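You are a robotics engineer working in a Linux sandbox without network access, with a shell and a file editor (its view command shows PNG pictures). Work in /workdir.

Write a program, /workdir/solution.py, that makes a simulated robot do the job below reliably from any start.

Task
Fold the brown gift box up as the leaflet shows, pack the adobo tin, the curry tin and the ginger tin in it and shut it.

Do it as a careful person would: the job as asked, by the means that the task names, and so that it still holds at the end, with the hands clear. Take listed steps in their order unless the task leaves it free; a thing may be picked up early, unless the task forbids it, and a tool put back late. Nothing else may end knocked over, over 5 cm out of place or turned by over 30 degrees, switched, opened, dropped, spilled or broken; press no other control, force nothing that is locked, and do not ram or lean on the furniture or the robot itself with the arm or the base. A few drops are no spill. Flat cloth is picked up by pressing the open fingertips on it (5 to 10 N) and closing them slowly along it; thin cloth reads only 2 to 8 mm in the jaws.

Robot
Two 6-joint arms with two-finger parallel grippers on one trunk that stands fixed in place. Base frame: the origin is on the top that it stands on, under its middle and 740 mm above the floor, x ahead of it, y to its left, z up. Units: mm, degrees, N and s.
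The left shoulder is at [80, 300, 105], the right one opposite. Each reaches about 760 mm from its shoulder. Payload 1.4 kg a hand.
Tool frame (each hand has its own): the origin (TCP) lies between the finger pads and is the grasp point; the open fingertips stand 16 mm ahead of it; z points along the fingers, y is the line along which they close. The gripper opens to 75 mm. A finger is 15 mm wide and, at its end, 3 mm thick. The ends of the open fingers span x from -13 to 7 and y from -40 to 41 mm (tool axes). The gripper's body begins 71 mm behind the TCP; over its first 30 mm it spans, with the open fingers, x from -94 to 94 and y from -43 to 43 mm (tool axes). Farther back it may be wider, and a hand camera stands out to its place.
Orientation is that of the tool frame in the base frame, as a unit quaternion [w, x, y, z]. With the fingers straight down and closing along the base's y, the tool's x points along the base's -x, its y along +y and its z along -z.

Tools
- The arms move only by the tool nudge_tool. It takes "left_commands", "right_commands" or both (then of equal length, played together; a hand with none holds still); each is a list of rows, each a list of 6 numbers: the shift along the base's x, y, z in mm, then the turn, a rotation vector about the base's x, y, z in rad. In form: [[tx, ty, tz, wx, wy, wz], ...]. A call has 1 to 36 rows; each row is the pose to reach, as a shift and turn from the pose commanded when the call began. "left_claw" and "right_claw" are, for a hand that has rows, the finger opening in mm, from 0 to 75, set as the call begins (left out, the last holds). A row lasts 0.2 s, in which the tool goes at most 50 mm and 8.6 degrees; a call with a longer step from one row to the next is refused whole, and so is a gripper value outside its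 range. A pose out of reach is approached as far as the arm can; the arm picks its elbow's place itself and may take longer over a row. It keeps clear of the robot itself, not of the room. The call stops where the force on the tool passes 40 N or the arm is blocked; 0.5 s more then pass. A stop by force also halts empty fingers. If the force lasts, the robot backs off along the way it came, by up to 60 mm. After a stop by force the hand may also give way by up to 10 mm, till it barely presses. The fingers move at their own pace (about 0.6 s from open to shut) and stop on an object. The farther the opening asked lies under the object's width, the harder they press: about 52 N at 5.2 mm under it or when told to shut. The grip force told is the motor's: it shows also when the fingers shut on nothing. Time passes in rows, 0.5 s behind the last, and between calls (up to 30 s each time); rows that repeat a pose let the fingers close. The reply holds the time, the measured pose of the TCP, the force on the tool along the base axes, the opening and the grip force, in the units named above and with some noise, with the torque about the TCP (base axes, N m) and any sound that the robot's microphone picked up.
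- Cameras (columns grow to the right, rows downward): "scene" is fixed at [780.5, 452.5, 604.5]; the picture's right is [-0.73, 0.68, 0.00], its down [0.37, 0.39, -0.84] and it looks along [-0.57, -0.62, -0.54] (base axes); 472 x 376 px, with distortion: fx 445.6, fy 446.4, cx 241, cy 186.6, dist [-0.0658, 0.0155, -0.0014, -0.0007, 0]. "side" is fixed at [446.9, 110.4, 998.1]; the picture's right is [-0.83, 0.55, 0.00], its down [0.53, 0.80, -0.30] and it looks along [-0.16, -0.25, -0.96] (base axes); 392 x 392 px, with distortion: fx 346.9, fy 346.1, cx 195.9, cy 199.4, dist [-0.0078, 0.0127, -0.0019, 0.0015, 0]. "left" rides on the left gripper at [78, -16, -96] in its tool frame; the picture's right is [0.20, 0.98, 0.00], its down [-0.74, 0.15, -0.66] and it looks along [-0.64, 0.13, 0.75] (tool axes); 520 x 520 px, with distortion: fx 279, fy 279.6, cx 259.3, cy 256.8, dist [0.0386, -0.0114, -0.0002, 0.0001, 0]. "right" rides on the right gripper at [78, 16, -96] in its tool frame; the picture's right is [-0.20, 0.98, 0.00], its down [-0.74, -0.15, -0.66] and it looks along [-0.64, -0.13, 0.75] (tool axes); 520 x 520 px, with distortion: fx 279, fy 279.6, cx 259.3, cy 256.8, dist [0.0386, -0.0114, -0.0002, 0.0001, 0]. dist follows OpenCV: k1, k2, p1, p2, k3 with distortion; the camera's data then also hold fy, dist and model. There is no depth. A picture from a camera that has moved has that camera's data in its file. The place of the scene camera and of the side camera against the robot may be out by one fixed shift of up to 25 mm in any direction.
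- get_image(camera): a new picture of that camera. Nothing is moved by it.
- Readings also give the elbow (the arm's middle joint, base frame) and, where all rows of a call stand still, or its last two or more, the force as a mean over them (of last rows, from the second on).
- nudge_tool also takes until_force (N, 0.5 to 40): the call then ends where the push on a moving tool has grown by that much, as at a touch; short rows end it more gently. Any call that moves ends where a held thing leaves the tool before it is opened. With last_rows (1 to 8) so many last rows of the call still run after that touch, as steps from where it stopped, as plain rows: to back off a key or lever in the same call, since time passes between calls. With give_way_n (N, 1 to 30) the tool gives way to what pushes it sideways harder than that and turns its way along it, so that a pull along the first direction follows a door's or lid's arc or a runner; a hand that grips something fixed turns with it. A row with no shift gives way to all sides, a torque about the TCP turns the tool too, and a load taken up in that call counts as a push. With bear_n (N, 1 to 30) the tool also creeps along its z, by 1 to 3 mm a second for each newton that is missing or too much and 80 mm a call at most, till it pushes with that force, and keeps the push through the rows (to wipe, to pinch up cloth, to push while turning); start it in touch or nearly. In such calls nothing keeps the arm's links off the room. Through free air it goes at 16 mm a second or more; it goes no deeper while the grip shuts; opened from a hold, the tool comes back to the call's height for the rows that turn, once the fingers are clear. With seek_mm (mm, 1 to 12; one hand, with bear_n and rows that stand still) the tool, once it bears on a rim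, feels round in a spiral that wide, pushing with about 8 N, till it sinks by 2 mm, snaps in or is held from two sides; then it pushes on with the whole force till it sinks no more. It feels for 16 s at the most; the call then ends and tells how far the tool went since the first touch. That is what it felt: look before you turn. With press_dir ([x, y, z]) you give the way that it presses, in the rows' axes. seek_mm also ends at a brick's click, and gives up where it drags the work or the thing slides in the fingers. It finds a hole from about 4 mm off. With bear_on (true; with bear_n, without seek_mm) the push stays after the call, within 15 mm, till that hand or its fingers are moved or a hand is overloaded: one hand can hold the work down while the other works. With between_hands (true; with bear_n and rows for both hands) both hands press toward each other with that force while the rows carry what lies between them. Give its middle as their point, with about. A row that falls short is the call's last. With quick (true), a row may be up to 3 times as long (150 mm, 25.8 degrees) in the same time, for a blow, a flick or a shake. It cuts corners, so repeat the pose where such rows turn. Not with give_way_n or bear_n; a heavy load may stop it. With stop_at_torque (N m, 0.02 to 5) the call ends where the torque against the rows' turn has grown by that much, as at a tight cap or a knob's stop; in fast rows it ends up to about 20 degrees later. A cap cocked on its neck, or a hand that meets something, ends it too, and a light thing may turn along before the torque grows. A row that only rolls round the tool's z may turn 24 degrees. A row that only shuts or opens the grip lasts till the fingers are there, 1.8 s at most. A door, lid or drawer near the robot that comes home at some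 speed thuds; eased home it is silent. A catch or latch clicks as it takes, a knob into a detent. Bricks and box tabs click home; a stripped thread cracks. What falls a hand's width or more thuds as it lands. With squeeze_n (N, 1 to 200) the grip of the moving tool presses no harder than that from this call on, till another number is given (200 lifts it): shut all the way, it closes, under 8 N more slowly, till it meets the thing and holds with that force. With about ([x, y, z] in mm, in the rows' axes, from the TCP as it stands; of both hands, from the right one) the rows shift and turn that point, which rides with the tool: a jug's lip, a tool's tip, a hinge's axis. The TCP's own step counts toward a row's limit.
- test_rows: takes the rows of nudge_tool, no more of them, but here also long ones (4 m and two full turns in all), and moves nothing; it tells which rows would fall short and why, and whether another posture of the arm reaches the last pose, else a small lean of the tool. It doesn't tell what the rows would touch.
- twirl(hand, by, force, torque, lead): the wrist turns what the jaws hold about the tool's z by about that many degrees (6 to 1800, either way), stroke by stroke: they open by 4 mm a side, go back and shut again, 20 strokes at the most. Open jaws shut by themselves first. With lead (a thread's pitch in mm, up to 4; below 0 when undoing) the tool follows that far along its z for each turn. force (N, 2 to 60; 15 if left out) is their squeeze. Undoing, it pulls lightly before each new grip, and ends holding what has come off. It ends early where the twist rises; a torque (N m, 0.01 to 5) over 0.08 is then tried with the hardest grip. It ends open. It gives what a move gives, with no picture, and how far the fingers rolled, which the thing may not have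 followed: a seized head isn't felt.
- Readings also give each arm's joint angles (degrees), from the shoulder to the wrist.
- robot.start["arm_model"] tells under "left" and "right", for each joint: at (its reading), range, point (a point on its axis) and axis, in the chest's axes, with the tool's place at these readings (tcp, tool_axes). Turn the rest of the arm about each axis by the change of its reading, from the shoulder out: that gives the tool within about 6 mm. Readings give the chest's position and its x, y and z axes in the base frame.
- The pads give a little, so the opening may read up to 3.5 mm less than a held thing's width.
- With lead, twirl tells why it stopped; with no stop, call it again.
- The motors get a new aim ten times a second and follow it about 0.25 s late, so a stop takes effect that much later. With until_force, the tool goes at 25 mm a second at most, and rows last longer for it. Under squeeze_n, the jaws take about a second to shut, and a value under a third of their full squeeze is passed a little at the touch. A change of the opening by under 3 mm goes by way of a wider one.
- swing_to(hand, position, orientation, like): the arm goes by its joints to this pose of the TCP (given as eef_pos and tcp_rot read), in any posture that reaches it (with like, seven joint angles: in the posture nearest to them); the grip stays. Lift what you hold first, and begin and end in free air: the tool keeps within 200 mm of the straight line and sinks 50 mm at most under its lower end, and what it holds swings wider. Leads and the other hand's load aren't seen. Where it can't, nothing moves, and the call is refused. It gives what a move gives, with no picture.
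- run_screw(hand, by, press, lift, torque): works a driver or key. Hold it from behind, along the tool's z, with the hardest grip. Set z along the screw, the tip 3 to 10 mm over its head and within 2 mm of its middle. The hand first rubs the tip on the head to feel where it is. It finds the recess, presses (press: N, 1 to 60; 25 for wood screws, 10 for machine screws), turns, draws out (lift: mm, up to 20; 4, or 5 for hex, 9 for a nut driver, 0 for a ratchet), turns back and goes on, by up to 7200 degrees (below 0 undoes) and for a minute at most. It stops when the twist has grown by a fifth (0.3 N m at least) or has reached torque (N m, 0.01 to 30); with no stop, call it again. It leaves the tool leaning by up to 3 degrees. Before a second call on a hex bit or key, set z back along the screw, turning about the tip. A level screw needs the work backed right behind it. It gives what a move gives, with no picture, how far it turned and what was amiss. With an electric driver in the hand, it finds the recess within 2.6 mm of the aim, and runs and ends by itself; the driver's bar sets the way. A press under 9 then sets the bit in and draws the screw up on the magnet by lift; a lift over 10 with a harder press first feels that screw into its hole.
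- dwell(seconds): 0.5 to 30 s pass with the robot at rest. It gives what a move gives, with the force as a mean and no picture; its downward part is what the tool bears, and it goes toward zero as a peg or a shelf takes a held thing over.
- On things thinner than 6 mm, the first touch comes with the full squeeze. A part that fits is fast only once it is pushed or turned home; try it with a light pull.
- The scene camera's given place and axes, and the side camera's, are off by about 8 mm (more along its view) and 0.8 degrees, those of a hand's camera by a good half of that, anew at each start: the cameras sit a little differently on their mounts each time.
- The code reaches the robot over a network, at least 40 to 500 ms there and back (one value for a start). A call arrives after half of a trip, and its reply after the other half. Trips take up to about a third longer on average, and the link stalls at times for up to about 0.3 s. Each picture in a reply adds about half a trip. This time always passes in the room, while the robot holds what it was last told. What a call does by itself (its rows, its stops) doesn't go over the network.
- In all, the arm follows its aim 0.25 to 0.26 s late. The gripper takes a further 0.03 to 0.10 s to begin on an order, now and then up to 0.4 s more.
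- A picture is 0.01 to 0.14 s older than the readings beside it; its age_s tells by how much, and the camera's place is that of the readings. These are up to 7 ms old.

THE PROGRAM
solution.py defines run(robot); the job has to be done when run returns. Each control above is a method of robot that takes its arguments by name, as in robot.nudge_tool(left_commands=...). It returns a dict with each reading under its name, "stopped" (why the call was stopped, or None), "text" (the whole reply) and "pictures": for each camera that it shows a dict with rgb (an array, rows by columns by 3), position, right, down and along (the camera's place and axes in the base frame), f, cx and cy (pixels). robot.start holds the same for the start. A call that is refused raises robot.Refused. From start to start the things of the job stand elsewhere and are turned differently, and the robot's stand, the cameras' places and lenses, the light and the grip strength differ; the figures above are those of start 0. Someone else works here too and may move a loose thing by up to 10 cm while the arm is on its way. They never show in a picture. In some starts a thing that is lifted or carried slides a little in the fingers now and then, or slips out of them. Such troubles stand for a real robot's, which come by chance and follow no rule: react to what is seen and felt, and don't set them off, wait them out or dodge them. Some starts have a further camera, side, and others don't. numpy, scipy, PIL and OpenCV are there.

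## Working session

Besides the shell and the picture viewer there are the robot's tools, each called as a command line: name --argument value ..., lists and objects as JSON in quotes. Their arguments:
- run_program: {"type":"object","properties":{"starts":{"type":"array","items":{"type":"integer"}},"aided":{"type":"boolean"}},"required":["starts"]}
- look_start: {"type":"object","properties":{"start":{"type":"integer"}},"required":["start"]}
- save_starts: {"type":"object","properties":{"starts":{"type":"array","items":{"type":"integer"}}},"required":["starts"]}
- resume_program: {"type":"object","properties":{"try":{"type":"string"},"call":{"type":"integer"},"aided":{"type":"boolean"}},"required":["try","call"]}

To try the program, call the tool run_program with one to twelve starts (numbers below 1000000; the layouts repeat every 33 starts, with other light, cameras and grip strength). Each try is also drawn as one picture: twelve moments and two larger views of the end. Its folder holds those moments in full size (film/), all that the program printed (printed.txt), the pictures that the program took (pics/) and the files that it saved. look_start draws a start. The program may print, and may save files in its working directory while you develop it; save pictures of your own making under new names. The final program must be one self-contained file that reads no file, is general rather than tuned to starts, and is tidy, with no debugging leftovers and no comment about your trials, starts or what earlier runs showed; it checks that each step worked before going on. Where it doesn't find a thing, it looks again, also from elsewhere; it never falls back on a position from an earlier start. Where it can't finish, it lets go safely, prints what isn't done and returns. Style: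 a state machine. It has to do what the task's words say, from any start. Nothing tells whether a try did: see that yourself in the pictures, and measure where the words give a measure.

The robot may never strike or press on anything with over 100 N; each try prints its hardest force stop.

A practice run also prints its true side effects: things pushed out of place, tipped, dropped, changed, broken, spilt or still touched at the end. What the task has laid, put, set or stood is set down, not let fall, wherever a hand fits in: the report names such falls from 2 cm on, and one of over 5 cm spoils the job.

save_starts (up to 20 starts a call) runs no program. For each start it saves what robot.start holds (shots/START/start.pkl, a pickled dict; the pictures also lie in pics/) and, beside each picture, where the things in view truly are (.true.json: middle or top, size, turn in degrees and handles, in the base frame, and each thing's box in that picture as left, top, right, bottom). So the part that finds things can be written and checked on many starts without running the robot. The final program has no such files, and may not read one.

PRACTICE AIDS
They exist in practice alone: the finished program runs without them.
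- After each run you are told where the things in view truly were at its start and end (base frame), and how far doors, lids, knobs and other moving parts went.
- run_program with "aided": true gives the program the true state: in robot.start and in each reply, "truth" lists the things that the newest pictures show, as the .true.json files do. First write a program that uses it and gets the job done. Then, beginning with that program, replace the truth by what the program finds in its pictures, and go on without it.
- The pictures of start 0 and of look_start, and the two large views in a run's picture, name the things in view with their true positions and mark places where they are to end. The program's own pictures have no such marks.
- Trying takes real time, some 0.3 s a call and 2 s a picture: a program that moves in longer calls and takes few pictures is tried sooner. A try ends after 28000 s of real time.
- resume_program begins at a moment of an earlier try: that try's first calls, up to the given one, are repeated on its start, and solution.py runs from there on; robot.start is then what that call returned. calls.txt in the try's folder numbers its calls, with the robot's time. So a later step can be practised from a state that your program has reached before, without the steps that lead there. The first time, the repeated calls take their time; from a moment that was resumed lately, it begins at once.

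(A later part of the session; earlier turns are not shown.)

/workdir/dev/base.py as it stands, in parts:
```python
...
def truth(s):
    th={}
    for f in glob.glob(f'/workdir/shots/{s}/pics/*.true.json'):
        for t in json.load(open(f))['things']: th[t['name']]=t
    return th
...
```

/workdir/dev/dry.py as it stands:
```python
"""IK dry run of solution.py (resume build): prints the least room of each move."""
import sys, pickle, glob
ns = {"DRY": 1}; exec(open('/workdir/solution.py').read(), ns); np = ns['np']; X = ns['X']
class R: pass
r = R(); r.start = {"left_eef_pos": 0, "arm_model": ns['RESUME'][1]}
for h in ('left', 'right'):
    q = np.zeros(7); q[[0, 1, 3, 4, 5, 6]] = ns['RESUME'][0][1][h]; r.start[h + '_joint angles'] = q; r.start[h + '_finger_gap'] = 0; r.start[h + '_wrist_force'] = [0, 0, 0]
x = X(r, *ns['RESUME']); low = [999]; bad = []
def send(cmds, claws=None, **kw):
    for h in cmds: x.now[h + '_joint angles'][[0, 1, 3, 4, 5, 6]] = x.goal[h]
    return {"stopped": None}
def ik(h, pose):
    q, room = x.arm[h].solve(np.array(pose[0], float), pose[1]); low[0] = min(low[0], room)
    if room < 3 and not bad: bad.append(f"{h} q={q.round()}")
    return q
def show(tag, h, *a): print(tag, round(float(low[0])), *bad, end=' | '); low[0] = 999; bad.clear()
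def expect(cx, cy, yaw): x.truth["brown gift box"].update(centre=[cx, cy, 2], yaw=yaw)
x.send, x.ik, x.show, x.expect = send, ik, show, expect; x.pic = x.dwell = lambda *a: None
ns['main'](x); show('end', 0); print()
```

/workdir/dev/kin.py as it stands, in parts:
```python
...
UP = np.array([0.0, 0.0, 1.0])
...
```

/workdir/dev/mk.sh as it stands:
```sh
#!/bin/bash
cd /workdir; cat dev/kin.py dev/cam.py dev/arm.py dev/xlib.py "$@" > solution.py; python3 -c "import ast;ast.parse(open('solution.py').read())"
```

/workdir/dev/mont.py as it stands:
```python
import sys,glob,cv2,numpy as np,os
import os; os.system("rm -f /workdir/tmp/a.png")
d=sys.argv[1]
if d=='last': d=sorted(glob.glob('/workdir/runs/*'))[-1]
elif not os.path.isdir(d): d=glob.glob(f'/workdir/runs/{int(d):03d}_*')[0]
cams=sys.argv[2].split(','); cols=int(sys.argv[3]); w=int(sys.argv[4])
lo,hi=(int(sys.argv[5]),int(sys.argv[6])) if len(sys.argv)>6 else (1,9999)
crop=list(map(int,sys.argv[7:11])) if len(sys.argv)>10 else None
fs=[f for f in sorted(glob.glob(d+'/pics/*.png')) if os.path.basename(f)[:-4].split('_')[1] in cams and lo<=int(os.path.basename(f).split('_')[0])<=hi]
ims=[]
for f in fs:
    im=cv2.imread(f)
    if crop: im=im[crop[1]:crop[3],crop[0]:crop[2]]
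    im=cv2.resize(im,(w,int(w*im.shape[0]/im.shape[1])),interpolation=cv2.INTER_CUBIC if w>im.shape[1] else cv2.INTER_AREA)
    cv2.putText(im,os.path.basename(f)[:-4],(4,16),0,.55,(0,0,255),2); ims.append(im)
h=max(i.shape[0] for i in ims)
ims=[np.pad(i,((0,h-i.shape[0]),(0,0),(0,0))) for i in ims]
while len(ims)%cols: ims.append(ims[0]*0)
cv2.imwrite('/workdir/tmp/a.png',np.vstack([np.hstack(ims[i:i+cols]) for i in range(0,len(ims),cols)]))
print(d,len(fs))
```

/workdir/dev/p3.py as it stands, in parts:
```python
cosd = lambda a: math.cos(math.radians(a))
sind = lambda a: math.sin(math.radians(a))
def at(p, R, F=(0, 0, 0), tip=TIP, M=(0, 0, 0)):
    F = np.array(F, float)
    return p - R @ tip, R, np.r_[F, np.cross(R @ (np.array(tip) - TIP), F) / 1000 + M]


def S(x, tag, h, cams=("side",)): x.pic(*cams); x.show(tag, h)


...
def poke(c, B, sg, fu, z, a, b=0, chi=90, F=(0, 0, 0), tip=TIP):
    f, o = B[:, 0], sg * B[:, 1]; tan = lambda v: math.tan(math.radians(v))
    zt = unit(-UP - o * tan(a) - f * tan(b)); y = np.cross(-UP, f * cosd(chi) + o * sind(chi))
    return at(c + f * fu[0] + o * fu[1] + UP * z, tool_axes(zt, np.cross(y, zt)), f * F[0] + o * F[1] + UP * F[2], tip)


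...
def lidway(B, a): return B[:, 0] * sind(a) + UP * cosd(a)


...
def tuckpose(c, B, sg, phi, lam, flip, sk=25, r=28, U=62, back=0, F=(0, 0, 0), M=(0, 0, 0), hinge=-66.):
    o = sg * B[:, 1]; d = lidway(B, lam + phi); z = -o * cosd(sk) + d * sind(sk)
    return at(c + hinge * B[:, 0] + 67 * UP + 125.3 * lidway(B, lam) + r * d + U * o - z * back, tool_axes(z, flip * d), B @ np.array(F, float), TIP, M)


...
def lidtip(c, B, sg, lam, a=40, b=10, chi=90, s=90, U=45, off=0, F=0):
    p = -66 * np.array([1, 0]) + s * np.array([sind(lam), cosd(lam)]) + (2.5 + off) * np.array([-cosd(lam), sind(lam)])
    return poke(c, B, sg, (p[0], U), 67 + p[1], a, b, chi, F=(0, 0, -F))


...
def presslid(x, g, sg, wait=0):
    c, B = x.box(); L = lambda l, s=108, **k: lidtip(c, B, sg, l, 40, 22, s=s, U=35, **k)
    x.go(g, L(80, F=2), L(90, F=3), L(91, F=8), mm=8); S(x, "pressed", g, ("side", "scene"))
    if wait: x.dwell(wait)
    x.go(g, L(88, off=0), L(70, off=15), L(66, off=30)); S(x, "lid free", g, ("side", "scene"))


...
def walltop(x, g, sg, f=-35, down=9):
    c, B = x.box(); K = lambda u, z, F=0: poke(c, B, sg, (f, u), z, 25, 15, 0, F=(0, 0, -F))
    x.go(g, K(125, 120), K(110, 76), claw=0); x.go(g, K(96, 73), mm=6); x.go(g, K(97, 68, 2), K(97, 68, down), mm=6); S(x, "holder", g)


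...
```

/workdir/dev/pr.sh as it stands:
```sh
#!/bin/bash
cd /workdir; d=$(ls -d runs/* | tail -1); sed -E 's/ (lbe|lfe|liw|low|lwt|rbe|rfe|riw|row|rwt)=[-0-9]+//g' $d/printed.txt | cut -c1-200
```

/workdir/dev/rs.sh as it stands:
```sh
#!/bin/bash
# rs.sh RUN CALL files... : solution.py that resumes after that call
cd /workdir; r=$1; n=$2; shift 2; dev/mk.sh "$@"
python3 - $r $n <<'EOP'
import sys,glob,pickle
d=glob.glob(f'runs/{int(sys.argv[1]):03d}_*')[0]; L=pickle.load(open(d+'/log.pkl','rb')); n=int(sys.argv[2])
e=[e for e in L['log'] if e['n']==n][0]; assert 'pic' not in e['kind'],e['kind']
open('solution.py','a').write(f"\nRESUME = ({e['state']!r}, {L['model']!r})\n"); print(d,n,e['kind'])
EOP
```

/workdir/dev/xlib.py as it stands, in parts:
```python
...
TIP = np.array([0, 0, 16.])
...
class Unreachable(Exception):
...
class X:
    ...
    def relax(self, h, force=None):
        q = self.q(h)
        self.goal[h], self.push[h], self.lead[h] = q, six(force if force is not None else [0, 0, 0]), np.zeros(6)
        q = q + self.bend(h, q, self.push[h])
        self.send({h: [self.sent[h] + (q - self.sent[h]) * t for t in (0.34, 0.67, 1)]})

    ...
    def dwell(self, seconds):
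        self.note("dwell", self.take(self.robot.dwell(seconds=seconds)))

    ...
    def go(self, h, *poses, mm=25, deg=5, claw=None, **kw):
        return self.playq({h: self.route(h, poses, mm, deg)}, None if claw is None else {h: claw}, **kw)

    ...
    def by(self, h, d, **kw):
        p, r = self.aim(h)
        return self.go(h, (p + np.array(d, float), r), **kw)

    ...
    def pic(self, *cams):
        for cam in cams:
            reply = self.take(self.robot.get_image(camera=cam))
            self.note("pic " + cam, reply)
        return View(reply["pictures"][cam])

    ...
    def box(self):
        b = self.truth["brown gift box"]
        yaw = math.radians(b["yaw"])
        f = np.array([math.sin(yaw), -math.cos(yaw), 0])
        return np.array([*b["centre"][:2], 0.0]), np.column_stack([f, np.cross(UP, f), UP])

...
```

```bash
cd /workdir; cat dev/box.py dev/clash.py dev/all.py; cat dev/arm.py dev/kin.py dev/cam.py; cat runs/081_start24/calls.txt | tail -50 | cut -c1-100; dev/pr.sh
```

```text
def mirrored(half):
    return half + [(f, -u) for f, u in half[::-1]]


def blank_panels():
    """Each panel of the blank: its parent, a point and the direction of its crease, and its outline (f, u)."""
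    ear = [(66, 100), (126.5, 100), (125, 135), (110, 160), (66, 160)]
    panels = {
        "base": (None, (0, 0), (0, 0), mirrored([(64, 103.3), (-64, 103.3)])),
        "front": ("base", (64, 0), (0, -1), mirrored([(117.5, 0.1), (120.7, 7.8), (128.5, 11), (128.5, 100), (64, 100)])),
        "back": ("base", (-64, 0), (0, 1), mirrored([(-64, 100), (-129, 100)])),
        "lid": ("back", (-129, 0), (0, 1), mirrored([(-129, 92), (-254.3, 92)])),
        "flap": ("lid", (-254.3, 0), (0, 1), mirrored([(-254.3, 88), (-294, 88), (-306, 83), (-312, 70)])),
    }
    for side, s in (("+", 1), ("-", -1)):
        for name, parent, crease, outline in (
                ("front ear", "front", 100, ear), ("back ear", "back", 100, [(-f, u) for f, u in ear]),
                ("outer", "base", 103.3, [(64, 103.3), (64, 168.4), (-64, 168.4), (-64, 103.3)]),
                ("top", "outer" + side, 168.4, [(64, 168.4), (64, 175.2), (-64, 175.2), (-64, 168.4)]),
                ("inner", "top" + side, 175.2, [(60, 175.2), (60, 236), (45, 236), (45, 239), (19, 239), (19, 236), (-19, 236),
                                                (-19, 239), (-45, 239), (-45, 236), (-60, 236), (-60, 175.2)]),
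                ("wing", "lid", 92, [(-131, 92), (-131, 100), (-136, 112), (-148, 127), (-165, 140), (-185, 148), (-227, 148), (-248, 94), (-248, 92)])):
            panels[name + side] = (parent, (0, s * crease), (s, 0), [(f, s * u) for f, u in outline])
    return panels


PANELS = blank_panels()
CARD = 3.0


def folded(angles):
    """Where each panel lies in the box's frame (turn, shift), for these crease angles."""
    out = {"base": (np.eye(3), np.zeros(3))}
    for name, (parent, point, axis, _) in PANELS.items():
        if parent:
            turn, shift = out[parent]
            own, pivot = rot((*axis, 0), angles.get(name, 0)), np.array([*point, CARD / 2])
            out[name] = turn @ own, turn @ (pivot - own @ pivot) + shift
    return out
"""Gripper point cloud against box panels."""
def gripper(gap, step=3):
    b=np.arange(0,75.1,step); wide=np.interp(b,[0,20,40,55,65,70,75],[-5,-22,-40,-60,-80,-97,-97]); nar=np.interp(b,[0,75],[6,11]); th=np.interp(b,[0,25,45,72],[2.5,6,15,27])
    F=[];
    for bb,w,n,t in zip(b,wide,nar,th):
        for xx in np.linspace(w,n,max(2,int((n-w)/step)+1)):
            for yy in (0,t/2,t): F.append((xx,gap/2+yy,16-bb))
    F=np.array(F); g=lambda a,b,s=5: np.linspace(a,b,int(abs(b-a)/s)+1)
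    box=lambda x,y,z: np.array([(a,b_,c) for a in g(*x) for b_ in g(*y) for c in g(*z) if a in x or b_ in y or c in z])
    plate=np.vstack([box((-98,12),(-44,44),(16-105,16-85)),box((-98,12),(-27-gap/2,27+gap/2),(16-85,16-75))])
    body=np.array([(-44+30*cosd(a),30*sind(a),16-z) for a in range(0,360,12) for z in g(105,220)])
    cam=np.vstack([box((60,98),(-35,35),(16-145,16-108)),box((-15,60),(-20,20),(16-140,16-125))])
    return {"f+":F,"f-":F*[1,-1,1],"plate":plate,"body":body,"cam":cam}
_G={}
def polydist(P,poly):
    A=np.array(poly,float); Bq=np.roll(A,-1,0); d=Bq-A; w=P[:,None]-A[None]
    t=np.clip((w*d).sum(2)/(d*d).sum(1),0,1); dist=np.linalg.norm(w-t[...,None]*d,axis=2).min(1)
    cr=((A[None,:,1]>P[:,None,1])!=(Bq[None,:,1]>P[:,None,1]))&(P[:,None,0]<A[None,:,0]+w[...,1]*d[:,0]/(d[:,1]+1e-12))
    return np.where(cr.sum(1)%2==1,-dist,dist)
def clash(pose,gap,c,B,angles,only=None):
    """{(part,panel): clearance}; negative: how far inside the outline the gripper pierces the panel."""
    G=_G.setdefault(round(gap),None) or gripper(gap); _G[round(gap)]=G; fr=folded(angles); out={}
    for part,P in G.items():
        W=(P@pose[1].T+pose[0]-c)@B; out[part,"table"]=W[:,2].min()
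        for n,(T,s) in fr.items():
            if only and n not in only: continue
            L=(W-s)@T; near=abs(L[:,2]-1.5)<40
            if not near.any(): continue
            L=L[near]; d=polydist(L[:,:2],PANELS[n][3]); h=np.maximum(abs(L[:,2]-1.5)-1.5,0)
            out[part,n]=np.where((h<1)&(d<0),d,np.hypot(np.maximum(d,0),h)).min()
    return out
def worst(o,skip=(),n=3): return " ".join(f"{k[0]}/{k[1]}:{v:.0f}" for k,v in sorted(((k,v) for k,v in o.items() if k[1] not in skip and k not in skip),key=lambda t:t[1])[:n])
SIDES={k+s:90 for k in ("front ear","back ear","outer","top","inner") for s in "+-"}
exec(open('/workdir/dev/base.py').read())
for _f in ('arm','xlib','box','p3','clash'): exec(open(f'/workdir/dev/{_f}.py').read())
MODEL=shot(24)['arm_model']; ARM={h:Arm(MODEL[h],np.array([0,0,105.])) for h in HANDS}


def turn_about(index, radians):
    """Rotations about a coordinate axis, one for each angle."""
    radians = np.asarray(radians, float)
    out = np.zeros(radians.shape + (3, 3))
    a, b = (index + 1) % 3, (index + 2) % 3
    out[..., index, index] = 1
    out[..., a, a] = out[..., b, b] = np.cos(radians)
    out[..., b, a] = np.sin(radians)
    out[..., a, b] = -out[..., b, a]
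    return out


class Arm:
    """Closed-form kinematics of one arm, as it is read and, with the calibration, as it truly stands."""
    JOINTS = [0, 1, 3, 4, 5, 6]
    STRAIGHT = np.array([0, 0, 90, 0, 90, 0.0])
    TOOL = np.array([[0, 0, 1], [0, 1, 0], [-1, 0, 0.0]])

    def __init__(self, model, chest):
        at = np.array(model["at"], float)[self.JOINTS]
        self.limits = np.array(model["range"], float)[self.JOINTS]
        points = np.vstack([np.array(model["point"], float)[self.JOINTS], model["tcp"]]) + chest
        axes = np.array(model["axis"], float)[self.JOINTS]
        for i in range(6):
            step = rot(axes[i], self.STRAIGHT[i] - at[i])
            points[i:] = (points[i:] - points[i]) @ step.T + points[i]
            axes[i:] = axes[i:] @ step.T
        self.sign = np.sign(axes[range(6), [2, 1, 1, 1, 2, 0]])
        self.foot = points[0] * [1, 1, 0]
        flat = (points - self.foot) * [1, 0, 1]
        wrist = np.array([flat[4, 0], 0, flat[5, 2]])
        self.shoulder = flat[1]
        self.links = np.array([flat[2] - flat[1], flat[3] - flat[2], wrist - flat[3], flat[6] - wrist])
        self.error = np.zeros(15)

    def chain(self, q, error=None):
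        """The tool's place and axes, and the shoulder, elbow, forearm end and wrist, for joint readings q."""
        error = self.error if error is None else error
        a = np.radians((np.asarray(q, float) + error[:6] - self.STRAIGHT) * self.sign)
        frame = turn_about(0, math.radians(error[9])) @ turn_about(1, math.radians(error[10])) @ turn_about(2, a[..., 0])
        points = [self.foot + error[6:9] + frame @ self.shoulder]
        for i in range(3):
            frame = frame @ turn_about(1, a[..., i + 1])
            points.append(points[-1] + frame @ self.links[i])
        frame = frame @ turn_about(2, a[..., 4]) @ turn_about(0, a[..., 5])
        axes = frame @ self.TOOL
        return points[-1] + frame @ self.links[3] + axes @ error[11:14], axes, np.stack(points, -2)

    def true(self, q):
        return self.chain(q)[:2]

    def read(self, q):
        return self.chain(q, np.zeros(15))[:2]

    def solve(self, place, axes, error=None):
        """Joint readings for a tool pose, and the room in degrees that they leave to the limits."""
        error = self.error if error is None else error
        lean = turn_about(0, math.radians(error[9])) @ turn_about(1, math.radians(error[10]))
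        wrist = (place - axes @ (error[11:14] + self.TOOL.T @ self.links[3]) - self.foot - error[6:9]) @ lean
        yaw = np.arctan2(wrist[..., 1], wrist[..., 0])
        frame = turn_about(2, -yaw) @ lean.T @ axes @ self.TOOL.T
        side = np.arcsin(np.clip(frame[..., 1, 0], -1, 1))
        pitch = np.arctan2(-frame[..., 2, 0], frame[..., 0, 0])
        roll = np.arctan2(-frame[..., 1, 2], frame[..., 1, 1])
        pitch = np.where(pitch < -2, pitch + 2 * np.pi, pitch)
        upper, fore, last = self.links[:3, 0] + 1j * self.links[:3, 2]
        span = (np.hypot(wrist[..., 0], wrist[..., 1]) - self.shoulder[0] + 1j * (wrist[..., 2] - self.shoulder[2])
                - last * np.exp(-1j * pitch))
        cosine = (abs(span) ** 2 - abs(upper) ** 2 - abs(fore) ** 2) / (2 * abs(upper) * abs(fore))
        elbow = np.arccos(np.clip(cosine, -1, 1)) + np.angle(fore / upper)
        lift = -np.angle(span / (upper + fore * np.exp(-1j * elbow)))
        a = np.stack([yaw, lift, elbow, pitch - lift - elbow, side, roll], -1)
        q = np.degrees(a) * self.sign + self.STRAIGHT - error[:6]
        room = np.minimum(q - self.limits[:, 0], self.limits[:, 1] - q).min(-1)
        return q, np.minimum(room, 200 * (0.97 - cosine))
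import math
import numpy as np
from scipy.spatial.transform import Rotation

UP = np.array([0.0, 0.0, 1.0])


def unit(v):
    v = np.asarray(v, float)
    return v / np.linalg.norm(v)


def rot(axis, degrees):
    return Rotation.from_rotvec(unit(axis) * math.radians(degrees)).as_matrix()


def rotvec(matrix):
    return Rotation.from_matrix(matrix).as_rotvec()


def quat_matrix(q):
    return Rotation.from_quat([q[1], q[2], q[3], q[0]]).as_matrix()


def matrix_quat(matrix):
    x, y, z, w = Rotation.from_matrix(matrix).as_quat()
    return [float(w), float(x), float(y), float(z)]


def tool_axes(z, x):
    """The tool's orientation with its fingers along z and its camera side toward x."""
    z = unit(z)
    x = unit(np.asarray(x, float) - z * np.dot(x, z))
    return np.column_stack([x, np.cross(z, x), z])


class Chain:
    """One arm's kinematics, from the robot's own model."""
    JOINTS = (0, 1, 3, 4, 5, 6)

    def __init__(self, model, chest):
        self.at = np.array([model["at"][i] for i in self.JOINTS], float)
        self.range = np.array([model["range"][i] for i in self.JOINTS], float)
        self.point = np.array([model["point"][i] for i in self.JOINTS], float) + chest
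        self.axis = np.array([unit(model["axis"][i]) for i in self.JOINTS])
        self.tcp = np.array(model["tcp"], float) + chest
        self.tool = Rotation.from_matrix(np.array(model["tool_axes"], float).T).as_matrix()

    def forward(self, q):
        turn, shift = np.eye(3), np.zeros(3)
        points, axes = [], []
        for i in range(6):
            points.append(turn @ self.point[i] + shift)
            axes.append(turn @ self.axis[i])
            step = rot(axes[-1], q[i] - self.at[i])
            turn, shift = step @ turn, step @ (shift - points[-1]) + points[-1]
        return turn @ self.tcp + shift, turn @ self.tool, np.array(points), np.array(axes)

    def inverse(self, p, r, q=None):
        q = (self.at if q is None else np.array(q, float)).copy()
        for _ in range(60):
            fp, fr, points, axes = self.forward(q)
            error = np.r_[p - fp, 200 * rotvec(r @ fr.T)]
            if np.linalg.norm(error) < 0.05:
                break
            jac = np.vstack([np.cross(axes, fp - points).T, 200 * axes.T])
            step = np.degrees(np.linalg.solve(jac.T @ jac + 20 * np.eye(6), jac.T @ error))
            q = np.clip(q + step * min(1, 20 / max(1e-9, abs(step).max())), *self.range.T)
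        return q, float(np.linalg.norm(error))
import cv2


class View:
    """A picture with its camera model."""

    def __init__(self, picture):
        self.rgb = np.ascontiguousarray(picture["rgb"])
        self.place = np.array(picture["position"], float)
        axes = np.column_stack([picture["right"], picture["down"], picture["along"]])
        self.axes = Rotation.from_matrix(axes).as_matrix()
        self.matrix = np.array([[picture["f"], 0, picture["cx"]],
                                [0, picture.get("fy", picture["f"]), picture["cy"]], [0, 0, 1.0]])
        self.dist = np.array(picture.get("dist", np.zeros(5)), float)

    def project(self, points):
        local = (np.asarray(points, float) - self.place) @ self.axes
        depth = np.maximum(local[..., 2], 1.0)
        x, y = local[..., 0] / depth, local[..., 1] / depth
        r2 = np.minimum(x * x + y * y, 2.5)
        k1, k2, p1, p2, k3 = self.dist
        gain = 1 + r2 * (k1 + r2 * (k2 + r2 * k3))
        xd = x * gain + 2 * p1 * x * y + p2 * (r2 + 2 * x * x)
        yd = y * gain + 2 * p2 * x * y + p1 * (r2 + 2 * y * y)
        return np.stack([self.matrix[0, 0] * xd + self.matrix[0, 2], self.matrix[1, 1] * yd + self.matrix[1, 2]], -1)

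    def rays(self, pixels):
        flat = cv2.undistortPoints(np.asarray(pixels, float).reshape(-1, 1, 2), self.matrix, self.dist)[:, 0]
        return np.column_stack([flat, np.ones(len(flat))]) @ self.axes.T

    def on_plane(self, pixels, z):
        rays = self.rays(pixels)
        return self.place + rays * ((z - self.place[2]) / rays[:, 2])[:, None]
409 809.0 s get_image
410 809.2 s get_image
411 812.3 s nudge_tool
412 814.2 s nudge_tool
413 816.2 s nudge_tool
414 816.4 s get_image
415 817.7 s nudge_tool
416 819.3 s nudge_tool
417 819.5 s get_image
418 822.4 s nudge_tool
419 827.3 s nudge_tool
420 829.3 s nudge_tool
421 831.3 s nudge_tool
422 831.5 s get_image
423 831.7 s get_image
424 831.9 s get_image
425 833.4 s nudge_tool
426 833.5 s get_image
427 833.7 s get_image
428 833.9 s get_image
429 835.4 s nudge_tool
430 835.6 s get_image
431 835.8 s get_image
432 836.0 s get_image
433 837.6 s nudge_tool
434 837.7 s get_image
435 837.9 s get_image
436 838.1 s get_image
437 840.3 s nudge_tool
438 840.5 s get_image
439 840.6 s get_image
440 841.0 s get_image
441 842.5 s nudge_tool
442 842.6 s get_image
443 842.8 s get_image
444 843.0 s get_image
445 844.8 s nudge_tool
446 844.9 s get_image
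447 847.2 s nudge_tool
448 848.7 s nudge_tool
449 851.3 s nudge_tool
450 851.5 s get_image
451 851.8 s get_image
452 854.3 s nudge_tool
453 854.5 s get_image
454 854.7 s get_image
455 875.4 s dwell
456 875.5 s get_image
457 875.7 s get_image
458 876.0 s get_image
399 holder r tip=[-34.  100.5  69.3] err=[1.  3.5 1.3] rot=[ 0. -1. -1.] gap=0 box 385,-137,2 y-91 t0 bw=91 fw=84 llw=89 l=70 rlw=89 tf=-3
402 at flap l tip=[ 89.8 -73.  128.8] err=[1.4 0.  0.6] rot=[ 0.  0. -0.] gap=40 box 385,-137,2 y-91 t0 bw=91 fw=84 llw=89 l=69 rlw=89 tf=-3
404 flap grip l tip=[ 92.2 -72.1 120.3] err=[ 2.3 -0.1 -1.7] rot=[-0. -1. -0.] gap=2 box 387,-136,3 y-91 t1 bw=91 fw=84 llw=88 l=66 rlw=89 tf=15
406 lifted l tip=[ 58.6 -71.5 166.4] err=[ 4.7 -2.4 -4.6] rot=[-0. -2. -2.] gap=2 box 390,-135,4 y-93 t1 bw=91 fw=84 llw=88 l=42 rlw=88 tf=40
410 flap bent l tip=[ 39.5 -73.7 131.3] err=[ 3.6 -2.4 -6.3] rot=[-0. -1. -1.] gap=2 box 388,-136,2 y-92 t0 bw=91 fw=84 llw=87 l=39 rlw=87 tf=100
414 flap free l tip=[  50.4 -131.3  158.1] err=[-0.7 -0.6  0.8] rot=[0. 1. 0.] gap=24 box 387,-136,2 y-92 t0 bw=91 fw=84 llw=87 l=40 rlw=87 tf=55
417 unheld r tip=[-34.7 114.2 138.7] err=[-0.4 -1.3 -0.4] rot=[-0. -0.  0.] gap=0 box 387,-136,2 y-92 t0 bw=91 fw=84 llw=87 l=40 rlw=87 tf=55
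424 on roof r tip=[ 29.1  19.3 153.2] err=[ 5.5  4.3 -2.9] rot=[ 1. -1. -1.] gap=74 box 387,-136,2 y-92 t0 bw=91 fw=84 llw=88 l=44 rlw=88 tf=61
428 47.5/80 r tip=[ 39.8  18.7 131. ] err=[ 7.9  3.1 -3.5] rot=[ 1. -2. -0.] gap=61 box 391,-135,2 y-91 t0 bw=91 fw=84 llw=88 l=54 rlw=88 tf=63
432 52/95 r tip=[ 46.9  18.6 114.3] err=[ 8.3  3.6 -2.4] rot=[ 1. -2. -1.] gap=54 box 397,-135,2 y-90 t0 bw=91 fw=84 llw=88 l=60 rlw=88 tf=65
436 55/112 r tip=[ 51.2  18.6 106.5] err=[ 7.1  2.3 -2.4] rot=[ 0. -2. -1.] gap=44 box 405,-133,2 y-89 t0 bw=91 fw=84 llw=88 l=68 rlw=88 tf=63
440 in r tip=[56.9 19.2 77.4] err=[ 6.5  3.1 -4.6] rot=[ 1. -1. -0.] gap=44 box 406,-133,2 y-89 t0 bw=91 fw=84 llw=89 l=80 rlw=89 tf=59
444 open r tip=[52.5 15.6 86.5] err=[ 0.5 -0.4 -2.3] rot=[ 0. -0. -0.] gap=57 box 406,-133,2 y-89 t0 bw=91 fw=84 llw=89 l=79 rlw=89 tf=55
446 up r tip=[ 69.7  27.3 134.2] err=[ 0.5 -0.8 -0.1] rot=[-0.  0. -0.] gap=57 box 406,-133,2 y-89 t0 bw=91 fw=84 llw=89 l=79 rlw=89 tf=55
451 pressed r tip=[43.5 36.9 71.3] err=[1.5 1.9 3.7] rot=[ 0. -1. -1.] gap=0 box 406,-133,2 y-89 t0 bw=91 fw=84 llw=89 l=88 rlw=89 tf=6
454 lid free r tip=[ 20.3  36.3 136.2] err=[-0.1  0.3 -4.4] rot=[ 0. -0. -0.] gap=0 box 407,-132,2 y-89 t0 bw=91 fw=84 llw=89 l=70 rlw=89 tf=25
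458 later l tip=[  26.  -227.4  174.7] err=[-2.  -0.3  4.7] rot=[0. 1. 0.] gap=24 box 407,-132,2 y-89 t0 bw=91 fw=84 llw=89 l=70 rlw=89 tf=25
```

View /workdir/start0/pics/000_scene.png

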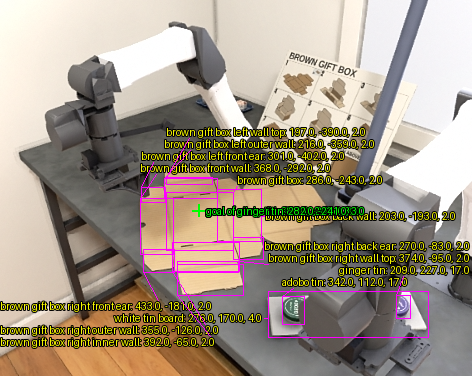

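```bash
cd /workdir
cat > dev/e46.py <<'EOF'
def tuck(x, h, g, sg, lam0=70, p0=14, sk=13, r=38, U=76, low=48):
    walltop(x, g, -sg, down=11); c, B = x.box(); o = sg * B[:, 1]
    def T(phi, lam, P=0, M=0, out=0, **k):
        p, R, F = tuckpose(c, B, sg, phi, lam, 1, sk, **{"r": r, "U": U, "F": (-P * cosd(lam), 0, P * sind(lam)), "M": B[:, 1] * M, **k})
        return p + out * lidway(B, lam + phi - 90), R, F
    R = T(p0, lam0)[1]; tip = T(0, lam0); tip = tip[0] + tip[1] @ TIP
    x.go(h, poke(c, B, sg, (70, 160), 130, 55, 55, -40), at(tip + o * 55 + UP * 8, R), claw=40); x.go(h, at(tip + UP * 5, R)); S(x, "at flap", h)
    tip = T(p0, lam0 - 3); tip = tip[0] + tip[1] @ TIP
    x.go(h, at(tip, R), claw=0, squeeze_n=200, mm=6, hold=4); S(x, "flap grip", h)
    x.go(h, T(28, 58, 1.4, .12), T(50, low, 2, .13)); S(x, "lifted", h)
    x.go(h, *[T(p, low, 2, .13 + (p - 50) * .002) for p in np.linspace(50, 108, 7)], hold=6); S(x, "flap bent", h, ("side", "scene", h))
    if x.truth["brown gift box"]["tilt"] > 8: raise Unreachable("tipped")
    x.go(h, *[T(p, l, 1, .24) for p, l in ((108, 54), (108, 60))], mm=8); S(x, "flap over", h, ("side", "scene", h))
    x.go(h, *[T(p, l, .3, .24) for p, l in ((107, 64), (106, 67), (104, 70))], mm=8); S(x, "flap in", h, ("side", "scene", h))
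    x.go(h, T(95, 70, 0, .05), mm=6); S(x, "eased", h, ("side", "scene", h))
    x.go(h, T(95, 70), claw=11); x.go(h, T(95, 69, back=25), T(95, 67, back=60), mm=8); S(x, "flap free", h, ("side", "scene", h))
    x.relax(g); x.by(g, UP * 70 - o * 15); S(x, "unheld", g); c, B = x.box()
    x.go(g, lidtip(c, B, -sg, 68, 40, 22, s=108, U=35, off=20), lidtip(c, B, -sg, 72, 40, 22, s=108, U=35)); presslid(x, g, -sg)


def main(x):
    x.pic("side"); N = "right"; F = "left"
    tuck(x, F, N, -1)
    x.dwell(20); S(x, "later", F, ("side", "scene", F))
EOF
dev/rs.sh 74 394 dev/p3.py dev/e46.py; python3 dev/dry.py | tail -5
```

```text
runs/074_start24 394 nudge
holder 27 | at flap -1 left q=[ 24.  31. 134. -89.   9. 107.] | flap grip 7 | lifted 13 | flap bent 13 | flap over 26 | flap in 30 | eased 29 | flap free 20 | unheld 24 | pressed 26 | lid free 39 | later 999 | end 999 | 
```

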